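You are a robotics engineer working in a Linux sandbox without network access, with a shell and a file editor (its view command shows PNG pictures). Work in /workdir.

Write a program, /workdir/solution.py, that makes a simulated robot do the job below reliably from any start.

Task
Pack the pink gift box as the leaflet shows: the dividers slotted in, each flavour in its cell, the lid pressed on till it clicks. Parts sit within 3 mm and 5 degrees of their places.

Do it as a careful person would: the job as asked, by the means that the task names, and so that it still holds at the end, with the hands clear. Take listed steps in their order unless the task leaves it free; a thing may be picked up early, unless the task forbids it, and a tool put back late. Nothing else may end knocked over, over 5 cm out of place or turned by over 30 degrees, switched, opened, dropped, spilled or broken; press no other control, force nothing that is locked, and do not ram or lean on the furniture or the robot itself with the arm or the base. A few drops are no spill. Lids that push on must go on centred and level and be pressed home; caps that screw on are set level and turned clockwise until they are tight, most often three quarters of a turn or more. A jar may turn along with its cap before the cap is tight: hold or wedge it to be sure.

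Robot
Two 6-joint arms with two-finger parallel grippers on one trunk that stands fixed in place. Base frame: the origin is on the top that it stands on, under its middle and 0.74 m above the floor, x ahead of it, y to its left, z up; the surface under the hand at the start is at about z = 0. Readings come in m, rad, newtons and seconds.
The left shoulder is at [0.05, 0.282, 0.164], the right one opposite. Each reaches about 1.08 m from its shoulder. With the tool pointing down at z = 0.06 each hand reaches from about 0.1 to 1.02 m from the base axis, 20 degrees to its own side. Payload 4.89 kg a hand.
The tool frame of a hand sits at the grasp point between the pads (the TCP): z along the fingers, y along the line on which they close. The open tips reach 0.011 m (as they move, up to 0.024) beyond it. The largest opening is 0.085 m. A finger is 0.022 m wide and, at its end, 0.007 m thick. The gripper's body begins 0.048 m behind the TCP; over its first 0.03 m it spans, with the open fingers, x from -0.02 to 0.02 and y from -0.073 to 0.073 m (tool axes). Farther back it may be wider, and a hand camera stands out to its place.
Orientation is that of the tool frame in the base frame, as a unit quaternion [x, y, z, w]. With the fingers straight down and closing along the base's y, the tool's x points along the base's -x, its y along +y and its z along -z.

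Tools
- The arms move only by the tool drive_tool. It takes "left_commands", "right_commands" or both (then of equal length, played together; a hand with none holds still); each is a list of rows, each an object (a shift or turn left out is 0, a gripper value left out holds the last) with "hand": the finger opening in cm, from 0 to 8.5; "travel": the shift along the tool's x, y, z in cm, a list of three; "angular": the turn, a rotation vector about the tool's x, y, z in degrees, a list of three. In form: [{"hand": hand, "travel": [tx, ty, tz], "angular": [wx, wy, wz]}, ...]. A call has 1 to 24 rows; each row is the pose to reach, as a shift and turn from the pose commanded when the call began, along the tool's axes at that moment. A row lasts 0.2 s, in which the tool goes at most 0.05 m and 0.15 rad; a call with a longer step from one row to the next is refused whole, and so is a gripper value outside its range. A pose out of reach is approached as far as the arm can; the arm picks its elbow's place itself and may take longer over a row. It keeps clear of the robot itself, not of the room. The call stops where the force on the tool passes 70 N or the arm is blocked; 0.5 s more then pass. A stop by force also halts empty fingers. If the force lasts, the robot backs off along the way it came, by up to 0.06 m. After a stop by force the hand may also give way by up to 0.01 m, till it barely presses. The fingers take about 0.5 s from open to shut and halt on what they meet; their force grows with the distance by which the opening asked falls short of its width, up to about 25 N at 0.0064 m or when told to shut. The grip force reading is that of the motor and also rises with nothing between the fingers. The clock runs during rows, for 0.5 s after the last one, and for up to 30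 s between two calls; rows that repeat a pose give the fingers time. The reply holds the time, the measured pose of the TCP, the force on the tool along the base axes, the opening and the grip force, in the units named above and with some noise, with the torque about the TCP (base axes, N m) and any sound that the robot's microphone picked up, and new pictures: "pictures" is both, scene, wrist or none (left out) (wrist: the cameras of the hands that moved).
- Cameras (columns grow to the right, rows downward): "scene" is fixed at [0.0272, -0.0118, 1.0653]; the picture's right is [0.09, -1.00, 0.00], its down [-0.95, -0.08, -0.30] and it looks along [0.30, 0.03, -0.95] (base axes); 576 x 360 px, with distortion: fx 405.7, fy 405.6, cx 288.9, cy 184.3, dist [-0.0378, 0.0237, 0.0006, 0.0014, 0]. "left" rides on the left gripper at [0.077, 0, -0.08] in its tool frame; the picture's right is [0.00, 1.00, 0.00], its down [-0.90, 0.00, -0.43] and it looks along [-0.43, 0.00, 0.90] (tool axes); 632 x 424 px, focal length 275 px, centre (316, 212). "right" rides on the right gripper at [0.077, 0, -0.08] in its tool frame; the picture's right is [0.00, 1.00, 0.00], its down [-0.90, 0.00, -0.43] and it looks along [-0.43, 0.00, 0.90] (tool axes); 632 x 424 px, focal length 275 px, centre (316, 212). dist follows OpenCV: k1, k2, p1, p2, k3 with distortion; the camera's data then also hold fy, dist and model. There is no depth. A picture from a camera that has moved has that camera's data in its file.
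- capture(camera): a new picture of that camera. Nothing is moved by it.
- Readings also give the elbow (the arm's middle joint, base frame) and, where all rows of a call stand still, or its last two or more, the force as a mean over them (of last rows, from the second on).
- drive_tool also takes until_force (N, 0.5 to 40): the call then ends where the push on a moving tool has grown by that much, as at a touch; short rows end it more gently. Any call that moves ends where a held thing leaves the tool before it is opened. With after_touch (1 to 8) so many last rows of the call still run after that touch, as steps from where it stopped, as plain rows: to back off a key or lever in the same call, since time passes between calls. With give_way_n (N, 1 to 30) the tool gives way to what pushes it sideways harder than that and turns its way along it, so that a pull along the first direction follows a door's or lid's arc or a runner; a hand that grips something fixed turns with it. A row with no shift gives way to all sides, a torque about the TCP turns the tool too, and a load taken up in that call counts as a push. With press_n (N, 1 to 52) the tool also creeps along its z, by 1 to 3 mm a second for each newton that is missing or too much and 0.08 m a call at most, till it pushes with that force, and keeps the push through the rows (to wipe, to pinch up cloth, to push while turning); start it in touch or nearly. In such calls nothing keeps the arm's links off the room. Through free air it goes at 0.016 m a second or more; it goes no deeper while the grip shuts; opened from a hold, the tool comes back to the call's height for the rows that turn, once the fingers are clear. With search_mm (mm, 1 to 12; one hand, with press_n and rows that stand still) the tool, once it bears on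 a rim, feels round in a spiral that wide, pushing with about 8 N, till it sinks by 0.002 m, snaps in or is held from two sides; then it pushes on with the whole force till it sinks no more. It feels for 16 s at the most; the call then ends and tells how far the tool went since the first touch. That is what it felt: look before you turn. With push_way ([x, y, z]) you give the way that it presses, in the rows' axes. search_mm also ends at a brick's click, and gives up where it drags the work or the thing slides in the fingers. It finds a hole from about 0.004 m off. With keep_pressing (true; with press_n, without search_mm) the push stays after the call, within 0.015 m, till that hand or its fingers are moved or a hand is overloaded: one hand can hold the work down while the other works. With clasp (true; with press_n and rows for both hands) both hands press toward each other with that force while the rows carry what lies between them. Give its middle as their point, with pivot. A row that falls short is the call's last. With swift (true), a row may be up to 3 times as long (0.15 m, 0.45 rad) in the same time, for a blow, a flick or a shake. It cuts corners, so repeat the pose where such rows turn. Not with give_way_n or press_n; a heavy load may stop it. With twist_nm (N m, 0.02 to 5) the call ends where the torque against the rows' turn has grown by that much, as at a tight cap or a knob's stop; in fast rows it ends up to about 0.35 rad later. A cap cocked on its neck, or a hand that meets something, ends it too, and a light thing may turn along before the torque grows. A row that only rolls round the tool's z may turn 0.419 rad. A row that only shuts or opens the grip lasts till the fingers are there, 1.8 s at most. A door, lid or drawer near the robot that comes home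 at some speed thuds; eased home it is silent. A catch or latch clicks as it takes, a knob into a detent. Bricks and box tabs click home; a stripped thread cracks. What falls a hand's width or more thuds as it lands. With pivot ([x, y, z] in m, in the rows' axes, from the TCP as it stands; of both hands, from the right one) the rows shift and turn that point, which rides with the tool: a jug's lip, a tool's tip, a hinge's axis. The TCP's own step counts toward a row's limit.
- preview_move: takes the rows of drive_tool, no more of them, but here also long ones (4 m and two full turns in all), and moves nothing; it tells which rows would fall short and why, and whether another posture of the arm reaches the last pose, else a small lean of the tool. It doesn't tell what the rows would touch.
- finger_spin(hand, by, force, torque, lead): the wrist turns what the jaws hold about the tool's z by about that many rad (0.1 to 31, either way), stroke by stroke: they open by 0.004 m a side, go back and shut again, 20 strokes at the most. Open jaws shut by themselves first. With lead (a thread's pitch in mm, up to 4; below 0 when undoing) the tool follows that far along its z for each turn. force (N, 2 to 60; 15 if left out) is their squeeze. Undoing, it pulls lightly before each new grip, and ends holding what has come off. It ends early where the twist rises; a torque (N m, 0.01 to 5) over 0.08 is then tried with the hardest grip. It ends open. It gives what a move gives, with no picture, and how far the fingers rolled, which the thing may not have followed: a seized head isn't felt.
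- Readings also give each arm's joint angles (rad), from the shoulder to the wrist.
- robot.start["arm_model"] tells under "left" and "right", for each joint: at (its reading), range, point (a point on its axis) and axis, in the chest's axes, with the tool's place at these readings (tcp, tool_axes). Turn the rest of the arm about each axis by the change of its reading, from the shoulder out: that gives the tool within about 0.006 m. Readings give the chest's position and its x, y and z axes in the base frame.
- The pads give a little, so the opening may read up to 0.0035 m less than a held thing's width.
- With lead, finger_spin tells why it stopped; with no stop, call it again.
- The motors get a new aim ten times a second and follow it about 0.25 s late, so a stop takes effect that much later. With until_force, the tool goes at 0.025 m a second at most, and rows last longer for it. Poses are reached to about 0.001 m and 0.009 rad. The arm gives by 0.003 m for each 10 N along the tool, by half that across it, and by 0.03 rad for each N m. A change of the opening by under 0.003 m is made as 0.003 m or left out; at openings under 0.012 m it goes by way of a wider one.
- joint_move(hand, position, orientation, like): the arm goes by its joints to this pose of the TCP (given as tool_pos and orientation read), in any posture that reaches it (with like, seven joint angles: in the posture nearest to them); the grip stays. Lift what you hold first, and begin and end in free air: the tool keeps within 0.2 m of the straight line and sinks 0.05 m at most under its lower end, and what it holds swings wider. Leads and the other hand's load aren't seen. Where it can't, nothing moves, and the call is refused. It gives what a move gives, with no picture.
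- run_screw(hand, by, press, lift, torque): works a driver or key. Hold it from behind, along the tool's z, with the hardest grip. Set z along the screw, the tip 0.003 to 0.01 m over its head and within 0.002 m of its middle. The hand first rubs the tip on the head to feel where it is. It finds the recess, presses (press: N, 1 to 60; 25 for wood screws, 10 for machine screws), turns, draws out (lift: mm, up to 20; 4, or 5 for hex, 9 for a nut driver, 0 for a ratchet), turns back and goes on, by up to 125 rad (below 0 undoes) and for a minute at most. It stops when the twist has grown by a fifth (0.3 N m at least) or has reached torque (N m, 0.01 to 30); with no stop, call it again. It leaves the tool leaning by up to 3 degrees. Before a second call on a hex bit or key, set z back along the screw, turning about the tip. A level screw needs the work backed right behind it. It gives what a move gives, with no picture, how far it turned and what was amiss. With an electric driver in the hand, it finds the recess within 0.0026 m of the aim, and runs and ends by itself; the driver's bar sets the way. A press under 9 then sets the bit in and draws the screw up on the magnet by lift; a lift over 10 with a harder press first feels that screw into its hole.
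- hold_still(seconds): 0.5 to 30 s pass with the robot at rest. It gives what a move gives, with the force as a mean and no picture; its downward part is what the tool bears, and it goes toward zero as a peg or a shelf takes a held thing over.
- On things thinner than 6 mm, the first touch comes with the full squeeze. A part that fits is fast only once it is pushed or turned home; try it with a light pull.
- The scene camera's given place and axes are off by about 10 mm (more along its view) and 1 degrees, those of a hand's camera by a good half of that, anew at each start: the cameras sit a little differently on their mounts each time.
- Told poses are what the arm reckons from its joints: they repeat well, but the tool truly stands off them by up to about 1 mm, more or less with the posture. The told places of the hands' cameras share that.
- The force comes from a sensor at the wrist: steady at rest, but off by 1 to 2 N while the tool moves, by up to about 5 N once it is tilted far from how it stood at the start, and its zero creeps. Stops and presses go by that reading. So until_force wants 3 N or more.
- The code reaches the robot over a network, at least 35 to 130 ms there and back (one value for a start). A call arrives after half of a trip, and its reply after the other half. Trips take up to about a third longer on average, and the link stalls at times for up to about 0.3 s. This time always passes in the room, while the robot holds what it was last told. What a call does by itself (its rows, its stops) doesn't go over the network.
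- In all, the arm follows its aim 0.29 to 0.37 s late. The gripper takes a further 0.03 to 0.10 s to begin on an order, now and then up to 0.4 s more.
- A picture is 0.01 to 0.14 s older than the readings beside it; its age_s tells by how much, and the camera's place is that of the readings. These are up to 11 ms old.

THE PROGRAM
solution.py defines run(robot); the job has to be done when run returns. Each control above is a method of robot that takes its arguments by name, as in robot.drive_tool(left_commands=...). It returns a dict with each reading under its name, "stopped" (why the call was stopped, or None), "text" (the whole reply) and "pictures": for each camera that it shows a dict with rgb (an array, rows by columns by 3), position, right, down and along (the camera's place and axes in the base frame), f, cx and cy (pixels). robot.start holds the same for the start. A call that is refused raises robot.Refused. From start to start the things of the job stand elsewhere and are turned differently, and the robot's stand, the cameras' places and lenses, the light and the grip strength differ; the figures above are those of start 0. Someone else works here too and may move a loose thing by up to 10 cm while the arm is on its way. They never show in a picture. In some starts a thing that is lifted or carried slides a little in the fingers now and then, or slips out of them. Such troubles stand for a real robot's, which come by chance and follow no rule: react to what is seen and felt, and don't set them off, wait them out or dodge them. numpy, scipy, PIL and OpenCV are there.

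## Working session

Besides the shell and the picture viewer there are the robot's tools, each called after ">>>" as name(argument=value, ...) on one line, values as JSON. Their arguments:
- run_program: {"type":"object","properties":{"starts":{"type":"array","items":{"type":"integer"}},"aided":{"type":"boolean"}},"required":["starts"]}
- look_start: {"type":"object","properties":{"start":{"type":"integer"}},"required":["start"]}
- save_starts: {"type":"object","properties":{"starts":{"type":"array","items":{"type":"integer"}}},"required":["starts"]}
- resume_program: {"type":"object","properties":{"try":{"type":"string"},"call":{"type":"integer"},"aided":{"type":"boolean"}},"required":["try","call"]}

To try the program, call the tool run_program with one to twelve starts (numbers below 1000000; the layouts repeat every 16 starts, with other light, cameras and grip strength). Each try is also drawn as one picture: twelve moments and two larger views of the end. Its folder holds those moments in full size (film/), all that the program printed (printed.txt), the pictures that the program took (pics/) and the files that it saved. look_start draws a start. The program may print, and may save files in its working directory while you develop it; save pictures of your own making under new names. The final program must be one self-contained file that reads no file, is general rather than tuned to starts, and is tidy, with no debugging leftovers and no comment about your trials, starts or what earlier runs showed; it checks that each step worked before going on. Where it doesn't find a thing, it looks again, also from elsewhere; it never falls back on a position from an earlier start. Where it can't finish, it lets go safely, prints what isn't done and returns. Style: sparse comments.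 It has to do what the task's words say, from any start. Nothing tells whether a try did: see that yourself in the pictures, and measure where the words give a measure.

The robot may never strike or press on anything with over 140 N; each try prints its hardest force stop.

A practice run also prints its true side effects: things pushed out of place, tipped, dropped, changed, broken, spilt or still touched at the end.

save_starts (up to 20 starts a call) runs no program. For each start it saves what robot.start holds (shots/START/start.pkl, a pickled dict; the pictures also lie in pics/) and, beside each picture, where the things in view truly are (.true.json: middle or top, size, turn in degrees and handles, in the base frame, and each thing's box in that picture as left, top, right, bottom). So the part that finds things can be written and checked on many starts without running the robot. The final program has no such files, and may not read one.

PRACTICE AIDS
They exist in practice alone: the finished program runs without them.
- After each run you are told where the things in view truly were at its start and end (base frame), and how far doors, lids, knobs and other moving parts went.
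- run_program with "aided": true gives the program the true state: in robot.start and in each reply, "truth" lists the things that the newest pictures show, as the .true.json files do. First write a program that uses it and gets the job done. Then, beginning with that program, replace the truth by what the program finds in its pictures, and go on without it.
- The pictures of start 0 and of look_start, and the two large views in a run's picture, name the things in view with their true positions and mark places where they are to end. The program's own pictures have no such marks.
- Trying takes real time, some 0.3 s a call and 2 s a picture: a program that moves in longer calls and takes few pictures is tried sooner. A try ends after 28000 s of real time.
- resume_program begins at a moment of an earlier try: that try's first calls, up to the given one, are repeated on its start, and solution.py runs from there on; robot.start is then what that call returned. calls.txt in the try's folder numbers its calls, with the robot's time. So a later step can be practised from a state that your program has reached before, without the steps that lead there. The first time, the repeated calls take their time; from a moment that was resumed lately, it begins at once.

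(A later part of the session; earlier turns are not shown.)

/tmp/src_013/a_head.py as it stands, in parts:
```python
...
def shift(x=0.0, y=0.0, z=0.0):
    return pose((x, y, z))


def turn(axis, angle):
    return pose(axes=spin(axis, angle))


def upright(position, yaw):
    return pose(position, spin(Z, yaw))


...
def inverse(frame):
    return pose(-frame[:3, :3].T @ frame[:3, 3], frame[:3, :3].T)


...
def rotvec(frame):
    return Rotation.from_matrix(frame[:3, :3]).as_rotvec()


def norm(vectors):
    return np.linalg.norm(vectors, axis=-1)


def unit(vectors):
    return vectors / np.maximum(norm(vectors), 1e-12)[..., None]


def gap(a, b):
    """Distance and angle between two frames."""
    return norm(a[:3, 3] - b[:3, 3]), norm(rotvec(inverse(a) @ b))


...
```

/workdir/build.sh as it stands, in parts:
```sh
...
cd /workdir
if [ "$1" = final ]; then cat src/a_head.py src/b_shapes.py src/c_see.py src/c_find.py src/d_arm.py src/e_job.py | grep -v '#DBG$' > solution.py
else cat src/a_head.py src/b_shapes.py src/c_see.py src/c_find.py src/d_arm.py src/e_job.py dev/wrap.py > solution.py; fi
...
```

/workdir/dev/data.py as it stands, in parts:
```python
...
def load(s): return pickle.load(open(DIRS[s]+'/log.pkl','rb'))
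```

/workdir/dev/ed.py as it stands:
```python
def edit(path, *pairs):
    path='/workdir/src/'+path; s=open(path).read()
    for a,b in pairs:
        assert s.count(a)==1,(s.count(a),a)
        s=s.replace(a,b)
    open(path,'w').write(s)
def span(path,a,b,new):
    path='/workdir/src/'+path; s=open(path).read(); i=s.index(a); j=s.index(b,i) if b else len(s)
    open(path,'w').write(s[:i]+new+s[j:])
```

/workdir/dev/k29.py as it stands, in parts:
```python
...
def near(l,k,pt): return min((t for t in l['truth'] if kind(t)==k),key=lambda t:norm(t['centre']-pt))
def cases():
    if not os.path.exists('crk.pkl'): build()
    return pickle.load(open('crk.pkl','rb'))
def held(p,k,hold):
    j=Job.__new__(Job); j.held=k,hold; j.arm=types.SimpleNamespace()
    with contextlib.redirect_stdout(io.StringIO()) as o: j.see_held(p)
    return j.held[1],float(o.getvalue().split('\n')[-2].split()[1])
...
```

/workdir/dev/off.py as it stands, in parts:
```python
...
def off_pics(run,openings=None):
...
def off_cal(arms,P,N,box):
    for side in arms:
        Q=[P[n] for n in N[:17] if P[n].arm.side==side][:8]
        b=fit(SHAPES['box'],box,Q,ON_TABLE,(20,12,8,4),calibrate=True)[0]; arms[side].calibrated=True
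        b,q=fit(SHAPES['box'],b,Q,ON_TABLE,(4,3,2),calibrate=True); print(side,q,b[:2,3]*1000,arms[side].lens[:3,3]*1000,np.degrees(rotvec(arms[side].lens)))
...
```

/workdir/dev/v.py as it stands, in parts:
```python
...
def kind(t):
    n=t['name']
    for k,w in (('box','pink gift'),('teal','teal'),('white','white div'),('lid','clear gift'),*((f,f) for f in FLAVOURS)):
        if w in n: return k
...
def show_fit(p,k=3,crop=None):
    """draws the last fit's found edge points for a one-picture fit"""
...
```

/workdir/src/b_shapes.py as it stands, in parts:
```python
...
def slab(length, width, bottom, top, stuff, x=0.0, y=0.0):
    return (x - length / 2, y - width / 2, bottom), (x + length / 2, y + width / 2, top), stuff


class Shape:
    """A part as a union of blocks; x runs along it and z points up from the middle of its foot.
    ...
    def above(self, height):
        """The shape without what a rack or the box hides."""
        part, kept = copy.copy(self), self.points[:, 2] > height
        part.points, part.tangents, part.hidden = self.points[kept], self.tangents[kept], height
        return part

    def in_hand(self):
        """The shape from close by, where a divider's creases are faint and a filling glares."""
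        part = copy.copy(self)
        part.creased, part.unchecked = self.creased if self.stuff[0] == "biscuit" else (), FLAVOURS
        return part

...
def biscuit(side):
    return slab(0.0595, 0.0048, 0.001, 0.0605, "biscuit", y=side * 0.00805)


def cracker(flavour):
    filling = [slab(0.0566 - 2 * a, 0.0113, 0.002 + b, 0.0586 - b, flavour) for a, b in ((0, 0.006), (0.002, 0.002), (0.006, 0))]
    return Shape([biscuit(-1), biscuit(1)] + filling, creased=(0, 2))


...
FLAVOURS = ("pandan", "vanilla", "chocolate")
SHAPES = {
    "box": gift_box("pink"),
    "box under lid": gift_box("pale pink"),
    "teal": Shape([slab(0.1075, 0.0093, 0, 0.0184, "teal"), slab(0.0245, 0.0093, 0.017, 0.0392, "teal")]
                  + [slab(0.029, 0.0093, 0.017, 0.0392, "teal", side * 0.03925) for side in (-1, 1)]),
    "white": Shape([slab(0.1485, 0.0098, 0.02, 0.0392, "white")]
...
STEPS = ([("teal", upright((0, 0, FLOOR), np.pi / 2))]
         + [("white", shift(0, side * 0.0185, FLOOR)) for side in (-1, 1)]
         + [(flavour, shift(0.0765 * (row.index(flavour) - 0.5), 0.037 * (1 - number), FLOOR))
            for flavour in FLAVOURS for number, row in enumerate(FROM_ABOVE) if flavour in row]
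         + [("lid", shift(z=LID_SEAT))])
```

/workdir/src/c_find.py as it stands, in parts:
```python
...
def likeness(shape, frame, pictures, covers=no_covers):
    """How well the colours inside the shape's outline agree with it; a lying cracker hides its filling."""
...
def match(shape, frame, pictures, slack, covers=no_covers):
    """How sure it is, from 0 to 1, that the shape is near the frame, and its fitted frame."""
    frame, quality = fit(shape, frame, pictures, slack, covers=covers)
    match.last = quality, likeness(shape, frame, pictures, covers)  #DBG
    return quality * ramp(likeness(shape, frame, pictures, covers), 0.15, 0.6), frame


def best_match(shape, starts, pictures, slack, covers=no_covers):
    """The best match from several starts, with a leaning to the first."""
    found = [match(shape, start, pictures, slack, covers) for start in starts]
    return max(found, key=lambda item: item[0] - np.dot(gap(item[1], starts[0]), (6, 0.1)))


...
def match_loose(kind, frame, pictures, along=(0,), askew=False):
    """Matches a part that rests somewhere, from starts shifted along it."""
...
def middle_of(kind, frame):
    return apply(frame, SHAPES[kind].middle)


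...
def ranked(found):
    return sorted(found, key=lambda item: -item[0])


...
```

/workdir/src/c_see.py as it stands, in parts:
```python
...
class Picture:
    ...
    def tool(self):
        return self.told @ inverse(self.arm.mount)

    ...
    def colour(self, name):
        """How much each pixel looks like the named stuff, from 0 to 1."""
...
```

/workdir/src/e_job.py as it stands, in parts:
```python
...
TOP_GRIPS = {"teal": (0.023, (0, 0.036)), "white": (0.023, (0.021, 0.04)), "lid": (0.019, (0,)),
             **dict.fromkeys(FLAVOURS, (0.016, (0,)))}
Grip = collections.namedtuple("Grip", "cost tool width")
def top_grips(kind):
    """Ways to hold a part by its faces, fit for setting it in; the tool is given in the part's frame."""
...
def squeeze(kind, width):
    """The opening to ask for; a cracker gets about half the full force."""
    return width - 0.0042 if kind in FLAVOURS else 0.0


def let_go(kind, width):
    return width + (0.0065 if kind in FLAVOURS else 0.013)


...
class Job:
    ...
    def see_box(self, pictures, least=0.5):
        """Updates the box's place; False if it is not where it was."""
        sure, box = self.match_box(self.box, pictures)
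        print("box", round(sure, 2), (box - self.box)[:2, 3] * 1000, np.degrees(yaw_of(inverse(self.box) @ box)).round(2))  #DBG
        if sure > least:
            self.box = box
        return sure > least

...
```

View /tmp/a.png

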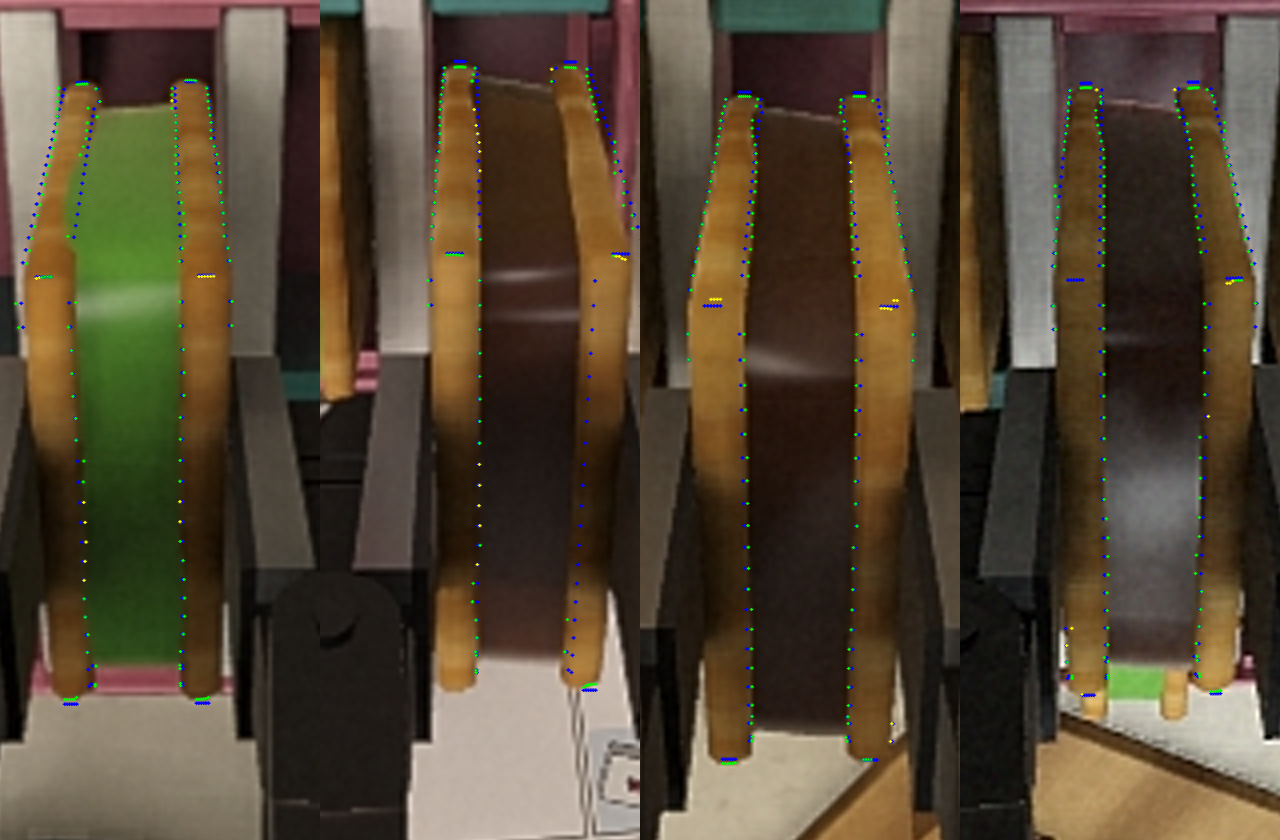

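```bash
cd /workdir/dev && cat > k30.py <<'EOF'
from k29 import *
C=cases(); PP=[tuple(map(mk,c['bring'])) for c in C]
def model(k,dl,dy,dt):
    b=lambda side: slab(0.0595-dl,0.0048-dt,0.001+dl/2,0.0605-dl/2,'biscuit',y=side*(0.00805-dy))
    filling=[slab(0.0566-2*a,0.0113-2*dy+dt,0.002+b_,0.0586-b_,k) for a,b_ in ((0,0.006),(0.002,0.002),(0.006,0))]
    return Shape([b(-1),b(1)]+filling,creased=(0,2)).in_hand()
def trial(dl,dy,dt,sx,crease=True,sp=0.006):
    E=[];M={k:model(k,dl,dy,dt) for k in FLAVOURS}
    for m in M.values():
        if not crease: m.creased=()
    for c,(a,b) in zip(C,PP):
        k=c['k']; h=h0=a.log['held'][1]; e0=[];e=[]
        for p in (a,b):
            starts=[p.tool@shift(x,0,z)@h for x,z in itertools.product((0,),(0,0.007))]
            s,f=best_match(M[k],starts,[p],(sx,0.001,0.004,0,sp,0.01)); h=inverse(p.tool)@f
        for p in (a,b):
            m=middle_of(k,p.tool@h); t=near(p.log,k,m); e.append((t['centre']-m)@p.tool[:3,:3]*1000)
        tb=[t for t in c['check'][0]['truth'] if kind(t)=='box'][0]
        eb=(c['check'][0]['box'][:2,3]-tb['centre'][:2])@b.tool[:2,0]*1000
        E.append([*np.mean(e,0),s,np.mean(e,0)[0]+eb])
    E=np.array(E); print(dl,dy,dt,sx,crease,sp,'mean',E.mean(0).round(2),'sd',E.std(0).round(2),'worst x',np.abs(E[:,4]).max().round(1),'z',np.abs(E[:,2]).max().round(1),'minq',E[:,3].min().round(2),flush=True)
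    return E
if __name__=='__main__':
    for a in ((0,0,0,0.0015),(0,0,0,0.0002),(0,0,0,0.00005),(0.001,0,0,0.0015),(0.001,0.0002,0,0.0015),(0.001,0.0002,0,0.0002),(0.001,0.0002,0,0.00005),(0.001,0.0002,0,0.0002,False),(0.001,0.0002,0,0.0002,False,0.001)): trial(*a)
EOF
python k30.py
```

```text
0 0 0 0.0015 True 0.006 mean [ 0.83 -0.05 -1.69  0.79  1.07] sd [0.88 0.74 0.84 0.06 0.59] worst x 2.7 z 5.7 minq 0.62
0 0 0 0.0002 True 0.006 mean [-0.03 -0.03 -0.78  0.73  0.21] sd [0.89 0.73 0.66 0.08 0.74] worst x 2.5 z 2.7 minq 0.48
0 0 0 5e-05 True 0.006 mean [-0.12 -0.03 -0.71  0.72  0.12] sd [0.89 0.74 0.66 0.08 0.74] worst x 2.5 z 2.7 minq 0.47
0.001 0 0 0.0015 True 0.006 mean [ 0.33 -0.04 -1.21  0.76  0.57] sd [1.01 0.75 1.95 0.07 0.78] worst x 2.6 z 6.5 minq 0.59
0.001 0.0002 0 0.0015 True 0.006 mean [-0.55 -0.04  0.4   0.8  -0.31] sd [0.9  0.73 0.85 0.06 0.6 ] worst x 1.6 z 4.2 minq 0.64
0.001 0.0002 0 0.0002 True 0.006 mean [-0.21 -0.04  0.05  0.78  0.03] sd [0.86 0.73 0.93 0.07 0.69] worst x 2.3 z 5.4 minq 0.55
0.001 0.0002 0 5e-05 True 0.006 mean [-0.21 -0.04 -0.02  0.78  0.03] sd [0.87 0.73 1.03 0.07 0.71] worst x 2.3 z 5.5 minq 0.55
0.001 0.0002 0 0.0002 False 0.006 mean [-0.24 -0.03  0.21  0.82  0.  ] sd [0.87 0.74 0.67 0.07 0.7 ] worst x 2.3 z 2.3 minq 0.58
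0.001 0.0002 0 0.0002 False 0.001 mean [-0.21 -0.04  0.2   0.82  0.03] sd [0.87 0.74 0.67 0.07 0.71] worst x 2.4 z 2.1 minq 0.58
```

```bash
cd /workdir/dev && python - <<'EOF'
from k30 import *
for a in ((0.001,0.00015,0,0.0015,False),(0.001,0.00015,0,0.0008,False),(0.001,0.00015,0,0.0005,False),(0.0005,0.00015,0,0.0008,False),(0.0015,0.00015,0,0.0008,False),(0.001,0.00015,0.0002,0.0008,False),(0.001,0.00015,-0.0002,0.0008,False),(0.001,0.00015,0,0.0008,False,0.002),(0.001,0.00015,0,0.0008,False,0.015),(0.001,0.00015,0,0.0008,True)): E=trial(*a)
EOF
```

```text
0.001 0.00015 0 0.0015 False 0.006 mean [-0.33 -0.04  0.25  0.83 -0.09] sd [0.93 0.73 0.99 0.06 0.63] worst x 1.9 z 6.9 minq 0.66
0.001 0.00015 0 0.0008 False 0.006 mean [-0.25 -0.04  0.18  0.83 -0.01] sd [0.9  0.73 0.85 0.06 0.62] worst x 1.9 z 5.4 minq 0.65
0.001 0.00015 0 0.0005 False 0.006 mean [-0.21 -0.04  0.17  0.82  0.02] sd [0.88 0.74 0.73 0.06 0.63] worst x 1.9 z 3.8 minq 0.58
0.0005 0.00015 0 0.0008 False 0.006 mean [ 0.03 -0.04 -0.41  0.84  0.27] sd [0.87 0.73 0.75 0.06 0.61] worst x 2.2 z 5.0 minq 0.7
0.0015 0.00015 0 0.0008 False 0.006 mean [-0.57 -0.04  0.77  0.81 -0.33] sd [0.94 0.74 1.07 0.06 0.68] worst x 1.6 z 5.6 minq 0.57
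0.001 0.00015 0.0002 0.0008 False 0.006 mean [-0.43 -0.04  0.34  0.8  -0.19] sd [0.87 0.74 0.76 0.06 0.59] worst x 1.7 z 4.7 minq 0.59
0.001 0.00015 -0.0002 0.0008 False 0.006 mean [-0.12 -0.04  0.12  0.83  0.12] sd [0.9  0.73 0.86 0.06 0.64] worst x 2.1 z 5.4 minq 0.64
0.001 0.00015 0 0.0008 False 0.002 mean [-0.26 -0.04  0.19  0.83 -0.02] sd [0.9  0.73 0.84 0.06 0.62] worst x 1.9 z 5.3 minq 0.65
0.001 0.00015 0 0.0008 False 0.015 mean [-0.25 -0.04  0.19  0.83 -0.02] sd [0.92 0.73 0.85 0.06 0.62] worst x 1.9 z 5.5 minq 0.66
0.001 0.00015 0 0.0008 True 0.006 mean [-0.28 -0.05  0.17  0.79 -0.04] sd [0.88 0.73 0.78 0.06 0.61] worst x 1.9 z 3.6 minq 0.63
```

```bash
cd /workdir/dev && cat > k31.py <<'EOF'
from k30 import *
PK=[tuple(map(mk,c['pick'])) for c in C]; CK=[tuple(map(mk,c['check'])) for c in C]
def full(k,dl,dy,dt,creased=(0,2)):
    m=model(k,dl,dy,dt); m.unchecked=(); m.creased=creased; return m
def seated(dl,dy,dt,creased=(0,2),slack=(0.003,0.003,0.004,0.01,0.05,0.05),cut=0.047):
    E=[];M={k:full(k,dl,dy,dt,creased).above(cut) for k in FLAVOURS}
    for c,Q in zip(C,CK):
        k=c['k']; seat=Q[0].log['box']@c['pl']
        s,f=best_match(M[k],[seat@shift(z=h) for h in (0,0.008)],list(Q),slack)
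        tb=[t for t in Q[0].log['truth'] if kind(t)=='box'][0]; t=near(Q[0].log,k,middle_of(k,seat))
        rel=middle_of(k,f)-Q[0].log['box'][:3,3]; trel=t['centre']-tb['centre']*np.array([1,1,0])
        ax=np.c_[unit(Q[0].tool[:3,0]*(1,1,0)),unit(Q[0].tool[:3,1]*(1,1,0)),Z]
        E.append([*(rel-trel)@ax*1000,s,np.degrees(gap(seat,f)[1])])
    E=np.array(E); print('seated',dl,dy,dt,creased,slack,'mean',E.mean(0).round(2),'sd',E.std(0).round(2),'min',E.min(0).round(1),'max',E.max(0).round(1),flush=True); return E
def pick(dl,dy,dt):
    E=[]; old=dict(SHAPES)
    for k in FLAVOURS: SHAPES[k]=full(k,dl,dy,dt)
    for c,Q in zip(C,PK):
        k=c['k']; t=near(Q[0].log,k,(Q[0].tool@shift(z=0.11))[:3,3]); F=upright([*t['centre'][:2],0.008],np.radians(t['yaw']))
        s,f=match_loose(k,F@shift(0.002,0.001),list(Q),(0,0.007,-0.007))
        tb=[t for t in c['check'][0]['truth'] if kind(t)=='box'][0]; eb=(c['check'][0]['box'][:3,3]-tb['centre'])*(1,1,0)
        ax=np.c_[unit(Q[0].tool[:3,0]*(1,1,0)),unit(Q[0].tool[:3,1]*(1,1,0)),Z]
        E.append([*(middle_of(k,f)-t['centre']-eb)@ax*1000,s])
    SHAPES.update(old)
    E=np.array(E); print('pick',dl,dy,dt,'mean',E.mean(0).round(2),'sd',E.std(0).round(2),'min',E.min(0).round(1),'max',E.max(0).round(1),flush=True); return E
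if __name__=='__main__':
  for a in ((0,0,0),(0.0008,0.00015,0)): seated(*a); pick(*a)
  seated(0.0008,0.00015,0,()); seated(0.0008,0.00015,0,(0,2),(0.003,0.003,0.001,0.01,0.02,0.05)); seated(0.0008,0.00015,0,(0,2),(0.003,0.003,0.0002,0.01,0.005,0.05))
EOF
python k31.py
```

```text
seated 0 0 0 (0, 2) (0.003, 0.003, 0.004, 0.01, 0.05, 0.05) mean [-0.06 -0.1  -0.82  0.94  1.01] sd [0.87 0.48 0.61 0.03 0.72] min [-2.9 -1.6 -2.3  0.9  0.1] max [1.9 0.9 0.5 1.  2.7]
pick 0 0 0 mean [ 0.15  0.02 -0.89  0.84] sd [0.66 0.64 0.45 0.05] min [-1.2 -1.4 -2.   0.7] max [2.1 1.3 0.4 0.9]
seated 0.0008 0.00015 0 (0, 2) (0.003, 0.003, 0.004, 0.01, 0.05, 0.05) mean [-0.09 -0.05  0.07  0.93  1.24] sd [0.78 0.47 0.55 0.03 0.58] min [-2.1 -1.4 -1.1  0.9  0.1] max [1.5 1.  1.3 1.  3.9]
pick 0.0008 0.00015 0 mean [ 0.23  0.09 -0.03  0.84] sd [0.64 0.64 0.43 0.04] min [-1.2 -1.3 -1.   0.7] max [2.1 1.4 1.4 0.9]
seated 0.0008 0.00015 0 () (0.003, 0.003, 0.004, 0.01, 0.05, 0.05) mean [-0.11 -0.07  0.14  0.94  0.48] sd [0.86 0.48 0.56 0.03 0.29] min [-3.6 -1.5 -1.2  0.9  0.1] max [1.3 1.  1.6 1.  1.3]
seated 0.0008 0.00015 0 (0, 2) (0.003, 0.003, 0.001, 0.01, 0.02, 0.05) mean [-0.   -0.07 -0.1   0.92  0.64] sd [0.58 0.47 0.34 0.03 0.24] min [-1.6 -1.5 -1.1  0.8  0.1] max [1.1 1.  0.7 1.  1.3]
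seated 0.0008 0.00015 0 (0, 2) (0.003, 0.003, 0.0002, 0.01, 0.005, 0.05) mean [ 0.07 -0.09 -0.24  0.91  0.22] sd [0.59 0.47 0.03 0.04 0.16] min [-1.2 -1.4 -0.3  0.8  0. ] max [ 1.5  0.9 -0.2  1.   0.7]
```

```bash
cd /workdir/dev && cat > /tmp/e2.py <<'EOF'
import sys; sys.path.insert(0,'/workdir/dev')
from ed import *
edit('b_shapes.py',
("""slab(0.0595, 0.0048, 0.001, 0.0605, "biscuit", y=side * 0.00805)""","""slab(0.0587, 0.0048, 0.0014, 0.0601, "biscuit", y=side * 0.0079)"""),
("""slab(0.0566 - 2 * a, 0.0113,""","""slab(0.0566 - 2 * a, 0.011,"""),
('''        """The shape from close by, where a divider's creases are faint and a filling glares."""
        part = copy.copy(self)
        part.creased, part.unchecked = self.creased if self.stuff[0] == "biscuit" else (), FLAVOURS''',
'''        """The shape from close by, where creases are faint and a filling glares."""
        part = copy.copy(self)
        part.creased, part.unchecked = (), FLAVOURS'''))
edit('e_job.py',("(0.016, (0,)))}","(0.0155, (0,)))}"),("width - 0.0042 if","width - 0.0039 if"),("width + (0.0065 if","width + (0.0068 if"))
EOF
python /tmp/e2.py; cat > k32.py <<'EOF'
from off import *
arms,P,N=off_pics('022_start38')
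off_cal(arms,P,N,upright((0.339,-0.036,0),np.radians(-7)))
j=Job.__new__(Job); j.loose={k:[] for k in TOP_GRIPS}; j.kind='chocolate'; j.held=None
j.box=upright((0.339,-0.037,0),np.radians(-7.5)); j.packed={i:STEPS[i] for i in range(7)}
def about(k,f,ang): return f@shift(*SHAPES[k].middle)@turn(Y,ang)@shift(*-SHAPES[k].middle)
def hyp(k,seat,Q):
    sh=SHAPES[k].above(0.047)
    s0,f0=match(sh,seat,Q,(0.003,0.003,0.0005,0.01,0.01,0.05))
    alts=[match(SHAPES[k].above(0.047-h),about(k,seat@shift(z=h),a),Q,(0.003,0.003,0.004,0.02,0.1,0.05)) for h in (0.008,0.016,0.028,0.04) for a in (0,0.25,-0.25,0.5,-0.5)]
    alts=[(s,f) for s,f in alts if middle_of(k,f)[2]-middle_of(k,seat)[2]>0.0035 or gap(seat,f)[1]>0.09]
    s1,f1=ranked(alts)[0]
    e=lambda f:((middle_of(k,inverse(seat)@f)-SHAPES[k].middle)*1000).round(1)
    print('  ',k[:4],'%.2f'%s0,e(f0),'alt %.2f'%s1,e(f1),np.degrees(rotvec(inverse(seat)@f1)).round())
if __name__=='__main__':
  for a,b,steps in ((255,258,(3,)),(297,300,(4,)),(469,472,(5,)),(513,516,(6,)),(555,558,(7,)),(563,566,(7,)),(585,588,(7,)),(628,631,(3,4,5,6,7)),(636,639,(7,)),(657,660,(7,))):
    for n in (a,b): P[n].opening=0.028
    j.packed={i:STEPS[i] for i in range(min(steps))}
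    print(a,end=' '); j.see_box([P[a],P[b]])
    for s in steps: hyp(STEPS[s][0],j.box@STEPS[s][1],[P[a],P[b]])
  print('held')
  from k29 import held
  for pk,br in (((216,219),(229,235,237)),((263,266),(276,278)),((305,308),(318,320,354,356,390,392)),((435,438),(448,450)),((477,480),(489,495,498)),((522,525),(534,540,542)),((585,588),(597,603,605))):
    k='pandan' if pk[0]<300 else 'vanilla' if pk[0]<500 else 'chocolate'
    h=h0=inverse(next(top_grips(k)).tool)
    for n in br:
        P[n].opening=0.0195; h,q=held(P[n],k,h); print(n,k[:4],q,((middle_of(k,h)-middle_of(k,h0))*1000).round(1),np.degrees(rotvec(inverse(h0)@h)).round(1),end=' | ')
    print()
EOF
python k32.py
```

```text
left 0.9920649498806958 [338.61 -35.72] [-0.44 -6.71 -4.47] [-0.95 -0.23 -0.12]
right 0.986151105931416 [340.06 -35.96] [ 1.13 -1.18  9.16] [ 0.27 -0.27 -0.25]
255 box 0.99 [ 0.6  -0.04] 0.14
   pand 0.90 [-2.5  0.2 -0.1] alt 0.77 [ 0.2 -0.   0.4] [ -0. -11.   1.]
297 box 0.94 [-0.72 -0.09] -0.19
   pand 0.89 [-1.4  0.1 -0.2] alt 0.83 [-3.6 -0.1  2. ] [-0. 10. -0.]
469 box 0.9 [-0.16 -0.05] 0.03
   vani 0.92 [-0.7 -0.3 -0.2] alt 0.83 [ 0.9 -0.1  1.6] [ -0. -11.   1.]
513 box 0.99 [ 0.06 -0.08] 0.1
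   vani 0.73 [-3.4  0.7  0. ] alt 0.84 [-0.1 -0.  -2.2] [ 0. -5.  1.]
555 box 0.94 [-0.08  0.02] -0.01
   choc 0.60 [ 5.2 -0.5  0.1] alt 0.83 [ 0.4 -0.8 15.9] [-0. 42.  0.]
563 box 0.95 [0.07 0.11] 0.12
   choc 0.47 [ 0.6 -0.8  0. ] alt 0.73 [-1.6 -0.8 13.3] [  0. -35.  -0.]
585 box 0.96 [-0.14  0.17] -0.03
   choc 0.55 [-2.1 -0.1  0. ] alt 0.76 [ 1.5 -0.7 16.2] [ -0. -39.   0.]
628 box 0.79 [-0.04 -0.35] -0.06
   pand 0.83 [-3.  -0.3 -0.2] alt 0.71 [-5.1  0.   1.7] [-0.  9. -0.]
   pand 0.77 [-2.  -0.  -0.1] alt 0.60 [0.7 0.2 1. ] [ -0. -10.   5.]
   vani 0.86 [-2.1 -0.1 -0.1] alt 0.79 [ 1.9 -0.   1.4] [ -0. -10.   1.]
   vani 0.81 [-3.6  0.5 -0. ] alt 0.64 [-3.7 -0.1 -0.3] [-0.  8. -3.]
   choc 0.84 [-1.  -1.5 -0. ] alt 0.72 [-1.7 -1.7  0.2] [-0. 10. -0.]
636 box 0.99 [-0.36  0.17] 0.08
   choc 0.73 [-0.6 -1.8  0.1] alt 0.67 [ 3.9 -1.6 -0.9] [ 0. -9. -0.]
657 box 0.99 [-0.    0.09] 0.04
   choc 0.81 [-0.4 -2.  -0. ] alt 0.76 [-3.3 -1.7  2.1] [ 0.  6. -0.]
held
229 pand 0.79 [-3.4  0.9  1.9] [ 0.   0.1 -0.2] | 235 pand 0.78 [-4.5  0.9  2.8] [ 0.   0.1 -0.3] | 237 pand 0.78 [-2.1  0.9  4.4] [ 0.   0.2 -0.3] | 
276 pand 0.79 [-2.9  0.8  4.7] [-0.   0.1  0.1] | 278 pand 0.81 [-4.3  1.   8.2] [-0.   0.1  0.2] | 
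318 vani 0.79 [-2.4  0.8  0.7] [-0.   0.1 -0.1] | 320 vani 0.8 [-2.9  0.9  1.2] [0.  0.1 0. ] | 354 vani 0.81 [-3.2  0.9  1.4] [0.  0.1 0. ] | 356 vani 0.8 [-3.3  0.9  1.4] [0.  0.1 0.2] | 390 vani 0.81 [-3.3  0.9  1.5] [0.  0.1 0.1] | 392 vani 0.8 [-3.2  1.   1.4] [0.  0.1 0.2] | 
448 vani 0.78 [-2.   0.8  1.9] [ 0.   0.1 -0. ] | 450 vani 0.77 [-0.8  0.9  4.7] [0.  0.2 0.2] | 
489 vani 0.79 [-5.8  0.8  4. ] [ 0.  -0.  -0.4] | 495 vani 0.76 [-5.4  0.8  3.7] [ 0.  -0.  -0.5] | 498 vani 0.8 [-2.9  0.9  8.2] [ 0.   0.1 -0.3] | 
534 choc 0.8 [-6.7  0.9  4.6] [-0.  -0.  -0.3] | 540 choc 0.8 [-6.5  0.8  4.5] [ 0.   0.  -0.4] | 542 choc 0.69 [-3.6  0.9  7.8] [ 0.   0.1 -0. ] | 
597 choc 0.73 [-1.3  0.8  6.2] [ 0.   0.1 -0.2] | 603 choc 0.75 [-1.6  0.8  6.9] [ 0.   0.1 -0.2] | 605 choc 0.68 [-2.2  0.9  6.7] [ 0.   0.1 -0.2] | 
```

```bash
cd /workdir/dev && python - <<'EOF'
from k32 import *
ims=[]
for n,k in ((229,'pandan'),(237,'pandan'),(318,'vanilla'),(495,'vanilla'),(498,'vanilla'),(540,'chocolate'),(542,'chocolate')):
    P[n].opening=0.0195; h0=inverse(next(top_grips(k)).tool)
    s,f=match(SHAPES[k].in_hand(),P[n].tool@h0,[P[n]],(1e-6,0.002,1e-6,0,1e-6,0.01))
    ims.append(show_fit(P[n],3,(292,356,160,370)))
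cv2.imwrite('/tmp/a.png',np.hstack(ims)[...,::-1])
for k,pk,xy in (('pandan',(216,219),[(0.26,0.22),(0.288,0.128)]),('pandan',(263,266),[(0.26,0.22),(0.288,0.128)]),('vanilla',(305,308),[(0.316,0.237),(0.344,0.145)]),('vanilla',(477,480),[(0.316,0.237),(0.344,0.145)]),('chocolate',(522,525),[(0.205,0.203),(0.233,0.112)])):
    Q=[P[n] for n in pk]
    for q in Q: q.opening=0.043
    c=min(xy,key=lambda c:norm(Q[0].tool[:2,3]-c)); F=upright([*c,0.008],np.radians(-73))
    s,f=match_loose(k,F,Q,(0,0.007,-0.007)); print(k,s,(inverse(F)@f)[:3,3]*1000,np.degrees(rotvec(inverse(F)@f)),'tool',(inverse(F)@Q[0].tool)[:3,3]*1000,Q[0].tool[:3,2],(inverse(F)@Q[0].tool)[:3,0])
EOF
```

```text
left 0.9920649498806958 [338.61 -35.72] [-0.44 -6.71 -4.47] [-0.95 -0.23 -0.12]
right 0.986151105931416 [340.06 -35.96] [ 1.13 -1.18  9.16] [ 0.27 -0.27 -0.25]
pandan 0.80418926 [-0.86  0.53  0.13] [ 0.08 -0.16  0.2 ] tool [  0.06   2.75 149.05] [ 0.   -0.01 -1.  ] [ 1.   -0.    0.01]
pandan 0.865872 [-0.66  0.15  0.31] [-0.13 -0.25  0.13] tool [  1.04   2.17 148.57] [ 0.01 -0.   -1.  ] [ 1. -0.  0.]
vanilla 0.82238346 [-1.26  0.   -0.22] [0.2  0.06 0.01] tool [ -1.23  -0.33 148.95] [ 0. -0. -1.] [ 1.   -0.01  0.  ]
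vanilla 0.8710924 [-1.05 -0.26  0.38] [0.06 0.16 0.27] tool [ -0.07   0.02 148.45] [-0.   -0.01 -1.  ] [1.   0.   0.01]
chocolate 0.85311145 [-0.07 -0.28  0.28] [0.08 0.13 0.07] tool [ -0.28   1.15 147.94] [ 0.  0. -1.] [ 1. -0. -0.]
```

View /tmp/a.png

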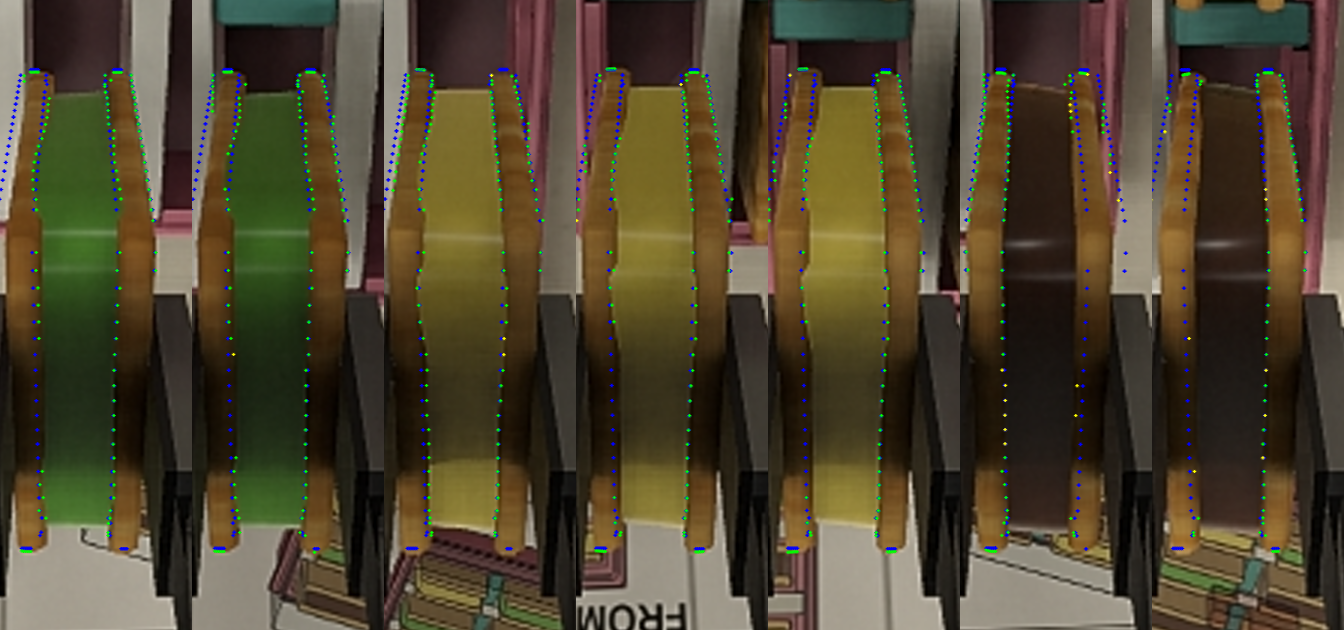

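```bash
cd /workdir/dev && cat > k33.py <<'EOF'
from off import *
BOX={33:(0.358,0.017,128),34:(0.265,-0.103,69),36:(0.179,-0.05,180),38:(0.339,-0.036,-7),44:(0.316,0.074,90),47:(0.281,0.006,83),39:(0.202,-0.082,-62),41:(0.244,-0.001,54)}
def open_run(s):
    arms,P,N=off_pics(f'022_start{s}'); cal=pickle.load(open('cal022.pkl','rb'))[s]
    for k in arms: arms[k].lens=cal[k]; arms[k].calibrated=True
    return arms,P,N
if __name__=='__main__':
  cal={}; H=[]
  for s,(x,y,yaw) in BOX.items():
    arms,P,N=off_pics(f'022_start{s}'); print(s); off_cal(arms,P,N,upright((x,y,0),np.radians(yaw))); cal[s]={k:a.lens for k,a in arms.items()}
    h0=inverse(next(top_grips('pandan')).tool); last=-2
    for i,n in enumerate(N):
        if i<16: continue
        p=P[n]; p.opening=0.0195
        q,k=max((likeness(SHAPES[k],p.tool@h0,[p]),k) for k in FLAVOURS)
        if q>0.35 and likeness(SHAPES[k].in_hand(),p.tool@h0,[p])>0.7 and p.tool[2,3]<0.2:
            if i!=last+1: H.append((s,k,[]))
            H[-1][2].append(n); last=i
        del P[n]
  pickle.dump(cal,open('cal022.pkl','wb')); pickle.dump(H,open('held022.pkl','wb')); print(H)
EOF
python k33.py
```

```text
33
left 0.9964459149082244 [356.04  16.92] [ 2.52  0.93 -1.44] [0.3  0.3  0.67]
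right 0.9803083230156284 [357.81  16.98] [ 2.59  0.31 11.47] [0.47 0.18 0.51]
34
left 0.9943942052489573 [ 264.52 -103.15] [ 2.68  1.51 -7.77] [ 0.22 -0.14 -0.16]
right 0.9867456007680588 [ 265.41 -102.49] [ 2.13 -1.5   6.52] [ 0.1   0.93 -0.24]
36
left 0.9856507534105516 [179.07 -49.52] [-3.94 -2.44 -0.4 ] [0.04 0.77 0.38]
right 0.9821192604197588 [178.89 -50.77] [-0.77 -3.71  5.56] [-0.35  0.06  0.09]
38
left 0.9920649498806958 [338.61 -35.72] [-0.44 -6.71 -4.47] [-0.95 -0.23 -0.12]
right 0.986151105931416 [340.06 -35.96] [ 1.13 -1.18  9.16] [ 0.27 -0.27 -0.25]
44
left 0.99637767510327 [316.57  75.09] [ 8.93 -2.48 -4.51] [ 0.08  0.04 -0.39]
right 0.9941842485431243 [316.82  74.02] [-4.78  2.15 -9.5 ] [-0.24 -0.48 -0.11]
47
left 0.9981447299431774 [281.36   6.78] [-1.07 -1.41  3.99] [-0.19 -0.55  0.29]
right 0.9872321482287644 [281.7    6.01] [-0.09 -2.26  1.67] [0.3  0.01 0.59]
39
left 0.9912629166060479 [202.01 -81.12] [-2.37 -2.51 -0.98] [-0.04  0.2  -0.2 ]
right 0.9947126455780265 [202.54 -80.93] [3.34 2.97 2.91] [-0.46 -0.4   0.29]
41
left 0.980020345759595 [243.4    0.08] [-4.38 -0.33 -0.33] [-0.44 -0.53 -0.09]
right 0.9816386391881066 [244.81   0.56] [3.08 0.44 3.26] [-0.16 -0.03 -0.3 ]
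[(33, 'pandan', [459, 461]), (33, 'pandan', [501]), (33, 'vanilla', [536, 538]), (33, 'vanilla', [599, 601]), (33, 'chocolate', [717, 719]), (33, 'chocolate', [753, 755]), (33, 'chocolate', [789, 791]), (33, 'chocolate', [846, 848]), (33, 'chocolate', [921, 923]), (34, 'pandan', [220]), (34, 'pandan', [233, 235]), (34, 'vanilla', [298]), (34, 'vanilla', [310, 313]), (34, 'vanilla', [349, 351]), (34, 'chocolate', [387, 389]), (34, 'chocolate', [427, 429]), (36, 'pandan', [221, 223]), (36, 'pandan', [260, 262]), (36, 'vanilla', [299, 301]), (36, 'vanilla', [317, 319]), (36, 'vanilla', [355, 357]), (36, 'chocolate', [393, 395]), (36, 'chocolate', [431, 433]), (38, 'pandan', [216]), (38, 'pandan', [229, 235, 237]), (38, 'pandan', [276, 278]), (38, 'vanilla', [305]), (38, 'vanilla', [318, 320]), (38, 'vanilla', [354, 356]), (38, 'vanilla', [390, 392]), (38, 'vanilla', [448, 450]), (38, 'vanilla', [489, 495, 498]), (38, 'chocolate', [522]), (38, 'chocolate', [534, 540, 542]), (38, 'chocolate', [597, 603, 605]), (38, 'chocolate', [707, 713, 716]), (38, 'chocolate', [744, 746]), (38, 'chocolate', [776, 778]), (38, 'chocolate', [829, 831]), (38, 'chocolate', [860, 862]), (38, 'chocolate', [891, 893]), (38, 'chocolate', [943, 945]), (38, 'chocolate', [973, 975]), (38, 'chocolate', [1004, 1006]), (38, 'chocolate', [1057, 1059]), (38, 'chocolate', [1088, 1090]), (38, 'chocolate', [1118, 1120]), (38, 'chocolate', [1170, 1172]), (38, 'chocolate', [1200, 1202]), (38, 'chocolate', [1232, 1234]), (38, 'chocolate', [1285, 1287]), (38, 'chocolate', [1315, 1317]), (38, 'chocolate', [1346, 1348]), (38, 'chocolate', [1397, 1400]), (38, 'chocolate', [1428, 1430]), (38, 'chocolate', [1458, 1460]), (44, 'pandan', [202, 205, 215, 217]), (44, 'pandan', [254, 256]), (44, 'vanilla', [293, 295]), (44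, 'vanilla', [331, 333]), (44, 'chocolate', [356]), (44, 'chocolate', [369, 371]), (44, 'chocolate', [407, 409]), (47, 'pandan', [222, 224]), (47, 'pandan', [261, 263]), (47, 'vanilla', [300, 302]), (47, 'vanilla', [339, 341]), (47, 'chocolate', [365]), (47, 'chocolate', [377, 379]), (47, 'chocolate', [415, 417]), (39, 'pandan', [405]), (39, 'pandan', [418, 420]), (39, 'pandan', [460]), (39, 'vanilla', [524, 526]), (39, 'vanilla', [563, 565]), (39, 'chocolate', [603, 605]), (39, 'chocolate', [620, 622]), (39, 'chocolate', [659, 662]), (41, 'pandan', [227, 230, 240, 242]), (41, 'pandan', [279, 281]), (41, 'vanilla', [317, 319]), (41, 'vanilla', [355, 357]), (41, 'chocolate', [381]), (41, 'chocolate', [393, 395]), (41, 'chocolate', [438, 440])]
```

```bash
cd /workdir/dev && cat > k34.py <<'EOF'
from k33 import *
import k29
C=k29.cases(); PP=[tuple(map(k29.mk,c['bring'])) for c in C]
H=[(s,k,ns[-2:]) for s,k,ns in pickle.load(open('held022.pkl','rb')) if len(ns)>1 and not (s==38 and ns[0]>900) and not (s==33 and ns[0]>700)]
RUNS={s:open_run(s) for s in BOX}; HP=[]
for s,k,ns in H:
    Q=[RUNS[s][1][n] for n in ns]
    for q in Q: q.opening=0.0195
    HP.append(Q)
def thin(k,every):
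    m=SHAPES[k].in_hand(); keep=(np.abs(m.tangents[:,1])>0.5)|(np.arange(len(m.points))%every==0)
    m.points,m.tangents=m.points[keep],m.tangents[keep]; return m
def see(m,p,h,sx,xs,zs=(0,0.007),sp=0.006):
    s,f=best_match(m,[p.tool@shift(x,0,z)@h for x,z in itertools.product(xs,zs)],[p],(sx,0.001,0.004,0,sp,0.01)); return s,inverse(p.tool)@f
def trial(every,sx,xs,verbose=False,**kw):
    M={k:thin(k,every) for k in FLAVOURS}; E=[];F=[]
    for c,(a,b) in zip(C,PP):
        k=c['k']; h=a.log['held'][1]
        for p in (a,b): s,h=see(M[k],p,h,sx,xs,**kw)
        e=np.mean([(k29.near(p.log,k,middle_of(k,p.tool@h))['centre']-middle_of(k,p.tool@h))@p.tool[:3,:3]*1000 for p in (a,b)],0)
        tb=[t for t in c['check'][0]['truth'] if kind(t)=='box'][0]
        E.append([e[0]+(c['check'][0]['box'][:2,3]-tb['centre'][:2])@b.tool[:2,0]*1000,e[1],e[2],s])
    E=np.array(E); print(every,sx,xs,kw,'truth: mean',E.mean(0).round(2),'sd',E.std(0).round(2),'worst',np.abs(E[:,:3]).max(0).round(1),'minq',E[:,3].min().round(2))
    R=collections.defaultdict(list)
    for (st,k,ns),Q in zip(H,HP):
        h=h0=inverse(next(top_grips(k)).tool)
        for p in Q: s,h=see(M[k],p,h,sx,xs,**kw)
        R[st].append([*(middle_of(k,h)-middle_of(k,h0))*1000,s])
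    if verbose:
        for st in R: print('   ',st,' '.join('%4.1f,%4.1f(%.2f)'%(r[0],r[2],r[3]) for r in R[st]))
    else: print('    38 x',np.array(R[38])[:,0].round(1),'minq',min(r[3] for v in R.values() for r in v).round(2))
if __name__=='__main__':
    trial(1,0.0015,(0,0.007,-0.007)); trial(1,0.0007,(0,)); trial(3,0.0015,(0,0.007,-0.007)); trial(3,0.0007,(0,)); trial(5,0.0015,(0,0.007,-0.007),True); trial(5,0.0007,(0,),True)
EOF
python k34.py
```

```text
1 0.0015 (0, 0.007, -0.007) {} truth: mean [-0.06 -0.05  0.08  0.83] sd [0.74 0.73 1.01 0.06] worst [3.3 1.8 6.7] minq 0.67
    38 x [-3.9 -4.3 -2.9 -3.1 -3.  -0.8 -2.5 -3.7  1.1 -4.7 -4.6 -4.6 -2.4 -2.4 -2.4] minq 0.67
1 0.0007 (0,) {} truth: mean [ 0.1  -0.04 -0.01  0.83] sd [0.61 0.73 0.76 0.06] worst [1.9 1.8 4.6] minq 0.64
    38 x [-1.8 -1.7 -2.  -1.8 -1.5 -1.7 -0.4 -1.  -0.5 -0.8 -0.5 -0.4 -1.7 -1.8 -1.8] minq 0.46
3 0.0015 (0, 0.007, -0.007) {} truth: mean [-0.01 -0.06  0.12  0.84] sd [0.71 0.73 0.62 0.06] worst [3.3 1.8 2.7] minq 0.71
    38 x [-0.4 -2.8 -2.  -1.  -0.9  0.5 -0.1 -5.9  1.3 -6.4 -6.  -6.2 -2.4 -6.  -2.1] minq 0.54
3 0.0007 (0,) {} truth: mean [ 0.16 -0.06 -0.24  0.83] sd [0.63 0.73 1.5  0.07] worst [ 2.3  1.7 10.9] minq 0.58
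    38 x [-0.4 -1.2 -0.7 -0.6 -0.4 -0.3  0.1 -0.6 -0.2 -0.6 -0.6 -0.2 -0.8 -0.9 -0.8] minq 0.48
5 0.0015 (0, 0.007, -0.007) {} truth: mean [0.02 0.01 0.08 0.84] sd [0.7  0.73 0.53 0.07] worst [3.4 1.8 1.6] minq 0.65
    33 -0.3, 6.6(0.83) -0.2, 0.7(0.62)  0.1,-1.1(0.76)
    34 -0.4,-0.2(0.82)  0.3,-0.4(0.75) -1.0,-0.8(0.73) -0.2,-0.6(0.85) -0.9, 3.4(0.67)
    36  0.5,-0.1(0.89)  0.8,-1.2(0.88)  0.3,-0.9(0.84)  0.6,-1.2(0.82)  0.6,-1.2(0.74) -0.1,-1.9(0.80) -0.1,-0.3(0.86)
    38 -0.4,-0.3(0.81) -0.6,-1.8(0.75) -0.4,-1.9(0.55) -1.0,-0.4(0.70) -0.9,-0.4(0.71)  0.6,-1.6(0.71)  0.2,-0.8(0.80) -0.4,-0.8(0.64)  6.8,-0.6(0.64) -6.5, 0.9(0.49) -6.2, 3.0(0.57) -6.3, 3.1(0.58) -1.7, 1.6(0.50) -1.7, 1.9(0.55)  0.6, 0.1(0.44)
    44 -0.4,-0.7(0.83) -0.2,-0.7(0.85)  0.5,-1.4(0.90) -0.9,-0.7(0.76) -0.1,-1.9(0.89) -0.2,-0.3(0.83)
    47 -0.4,-0.6(0.83) -0.2,-0.3(0.78) -0.4,-1.3(0.81) -1.1,-0.6(0.78) -0.4,-1.8(0.84) -1.4, 2.3(0.64)
    39  0.3,-2.8(0.75) -1.1,-0.8(0.88)  0.4, 3.1(0.69) -1.4, 0.0(0.72) -1.2, 2.4(0.77) -0.9, 0.3(0.87)
    41 -1.6,-1.0(0.91) -1.2,-0.8(0.82) -1.1,-1.1(0.88)  0.4,-2.1(0.64) -1.5,-0.4(0.88)  0.2,-0.8(0.83)
5 0.0007 (0,) {} truth: mean [0.14 0.02 0.03 0.83] sd [0.66 0.73 0.57 0.09] worst [2.5 1.7 1.6] minq 0.46
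    33 -0.4, 6.7(0.83) -0.2, 0.7(0.62)  0.1,-1.1(0.76)
    34 -0.3,-0.4(0.82)  0.2,-0.3(0.74) -0.4,-1.3(0.84) -0.4,-0.5(0.85) -0.6, 2.4(0.70)
    36  0.4,-0.0(0.89)  0.7,-1.1(0.87) -0.1,-0.6(0.74) -0.1,-0.5(0.76) -0.0,-0.6(0.79) -0.1,-1.8(0.80) -0.2,-0.2(0.86)
    38 -0.4,-0.3(0.82) -1.2, 0.1(0.79) -0.8,-0.4(0.76) -0.2,-1.0(0.74)  0.0,-1.1(0.76) -0.2, 0.7(0.78) -0.2,-0.4(0.82) -0.6,-0.6(0.68)  0.5,18.0(0.62) -0.5,-3.6(0.40) -0.5,-1.3(0.51) -0.2,-1.1(0.54) -0.7, 9.8(0.46)  0.4, 0.2(0.43)  0.4, 0.3(0.45)
    44 -0.2,-1.0(0.85) -0.2,-0.7(0.85) -0.1,-0.9(0.86) -0.1,-1.3(0.80) -0.7, 0.5(0.85) -0.3,-0.2(0.82)
    47 -0.6,-0.3(0.83) -0.3,-0.2(0.80) -0.2,-1.4(0.84) -0.3,-1.1(0.84) -0.3,-1.9(0.86) -0.6,-0.2(0.60)
    39  0.2,-2.6(0.75) -0.6,-1.2(0.80)  0.1, 3.3(0.70) -1.2,-0.2(0.73) -0.9, 2.2(0.75) -0.7, 0.1(0.87)
    41 -0.2,-2.2(0.66) -0.8,-1.2(0.85) -0.9,-1.2(0.86)  0.3,-2.0(0.65) -1.1,-0.7(0.86)  0.1,-0.7(0.83)
```

```bash
cd /workdir/dev && python - <<'EOF'
from k33 import *
arms,P,N=open_run(38); ims=[]; mp=[]
k='chocolate'
for n in (603,605,713,716,744,746,829,831):
    P[n].opening=0.0195; h0=inverse(next(top_grips(k)).tool)
    s,f=match(SHAPES[k].in_hand(),P[n].tool@h0,[P[n]],(1e-6,0.002,0.002,0,1e-6,0.01)); print(n,s,match.last)
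    ims.append(show_fit(P[n],2,(288,368,150,370)))
    mp.append(cv2.resize((np.dstack([P[n].colour('biscuit'),P[n].colour('chocolate'),0*P[n].colour('biscuit')])[150:370,288:368]*255).astype(np.uint8),None,fx=2,fy=2))
cv2.imwrite('/tmp/a.png',np.vstack([np.hstack(ims),np.hstack(mp)])[...,::-1])
p=P[716]; hsv=cv2.cvtColor(p.rgb,cv2.COLOR_RGB2HSV)
for r in (180,200,230,260,300,330): print(r,' '.join('%d/%d/%d'%(h,s*100,v*100) for h,s,v in hsv[r,300:356:3]))
EOF
```

```text
603 0.70615023 (0.7061502353933187, np.float32(0.9475605))
605 0.5598053 (0.5598052497714948, np.float32(0.9072785))
713 0.540318 (0.5403180110819381, np.float32(0.88730997))
716 0.48351428 (0.48351426936575737, np.float32(0.9095949))
744 0.54300725 (0.5430072575286814, np.float32(0.8965687))
746 0.4595744 (0.4595743958226716, np.float32(0.9131297))
829 0.5957874 (0.5957874093618921, np.float32(0.890174))
831 0.42866722 (0.4286672032718143, np.float32(0.95077205))
180 35/63/37 35/64/45 37/60/35 50/58/10 83/32/7 68/30/8 72/33/8 62/37/7 36/55/27 33/70/39 32/62/44 9/87/6 15/51/33 359/44/33 355/44/35 355/53/33 350/41/68 352/42/54 26/22/55
200 31/73/60 30/78/59 29/75/52 26/66/28 25/59/28 26/61/29 27/64/29 29/59/31 29/63/31 30/73/32 31/71/63 31/73/69 30/68/66 5/50/34 357/47/33 356/46/50 350/45/57 2/26/64 32/21/58
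230 35/64/72 35/62/69 33/65/41 26/60/24 23/62/24 25/61/25 25/62/25 25/62/25 24/59/26 24/63/25 30/67/46 33/72/68 33/73/70 33/71/71 23/65/53 354/41/67 355/39/66 34/19/78 38/18/77
260 33/64/61 34/67/48 23/73/18 19/63/15 18/59/16 18/61/15 20/59/16 18/55/16 18/56/16 19/58/15 28/76/20 33/68/46 33/67/52 33/67/52 32/59/43 23/22/31 26/19/33 33/18/33 39/12/85
300 33/78/16 35/80/18 34/62/17 28/22/17 26/23/17 25/23/18 24/21/18 26/21/18 24/21/18 25/23/17 34/57/20 36/69/24 36/76/18 32/82/12 29/33/20 33/29/14 39/21/20 39/11/40 39/13/42
330 34/68/78 33/68/74 32/65/56 20/48/31 18/43/31 17/41/33 17/42/34 17/42/33 17/41/33 22/50/32 32/66/64 33/68/75 33/67/74 33/58/57 34/39/25 30/25/20 19/30/3 35/11/13 42/26/7
```

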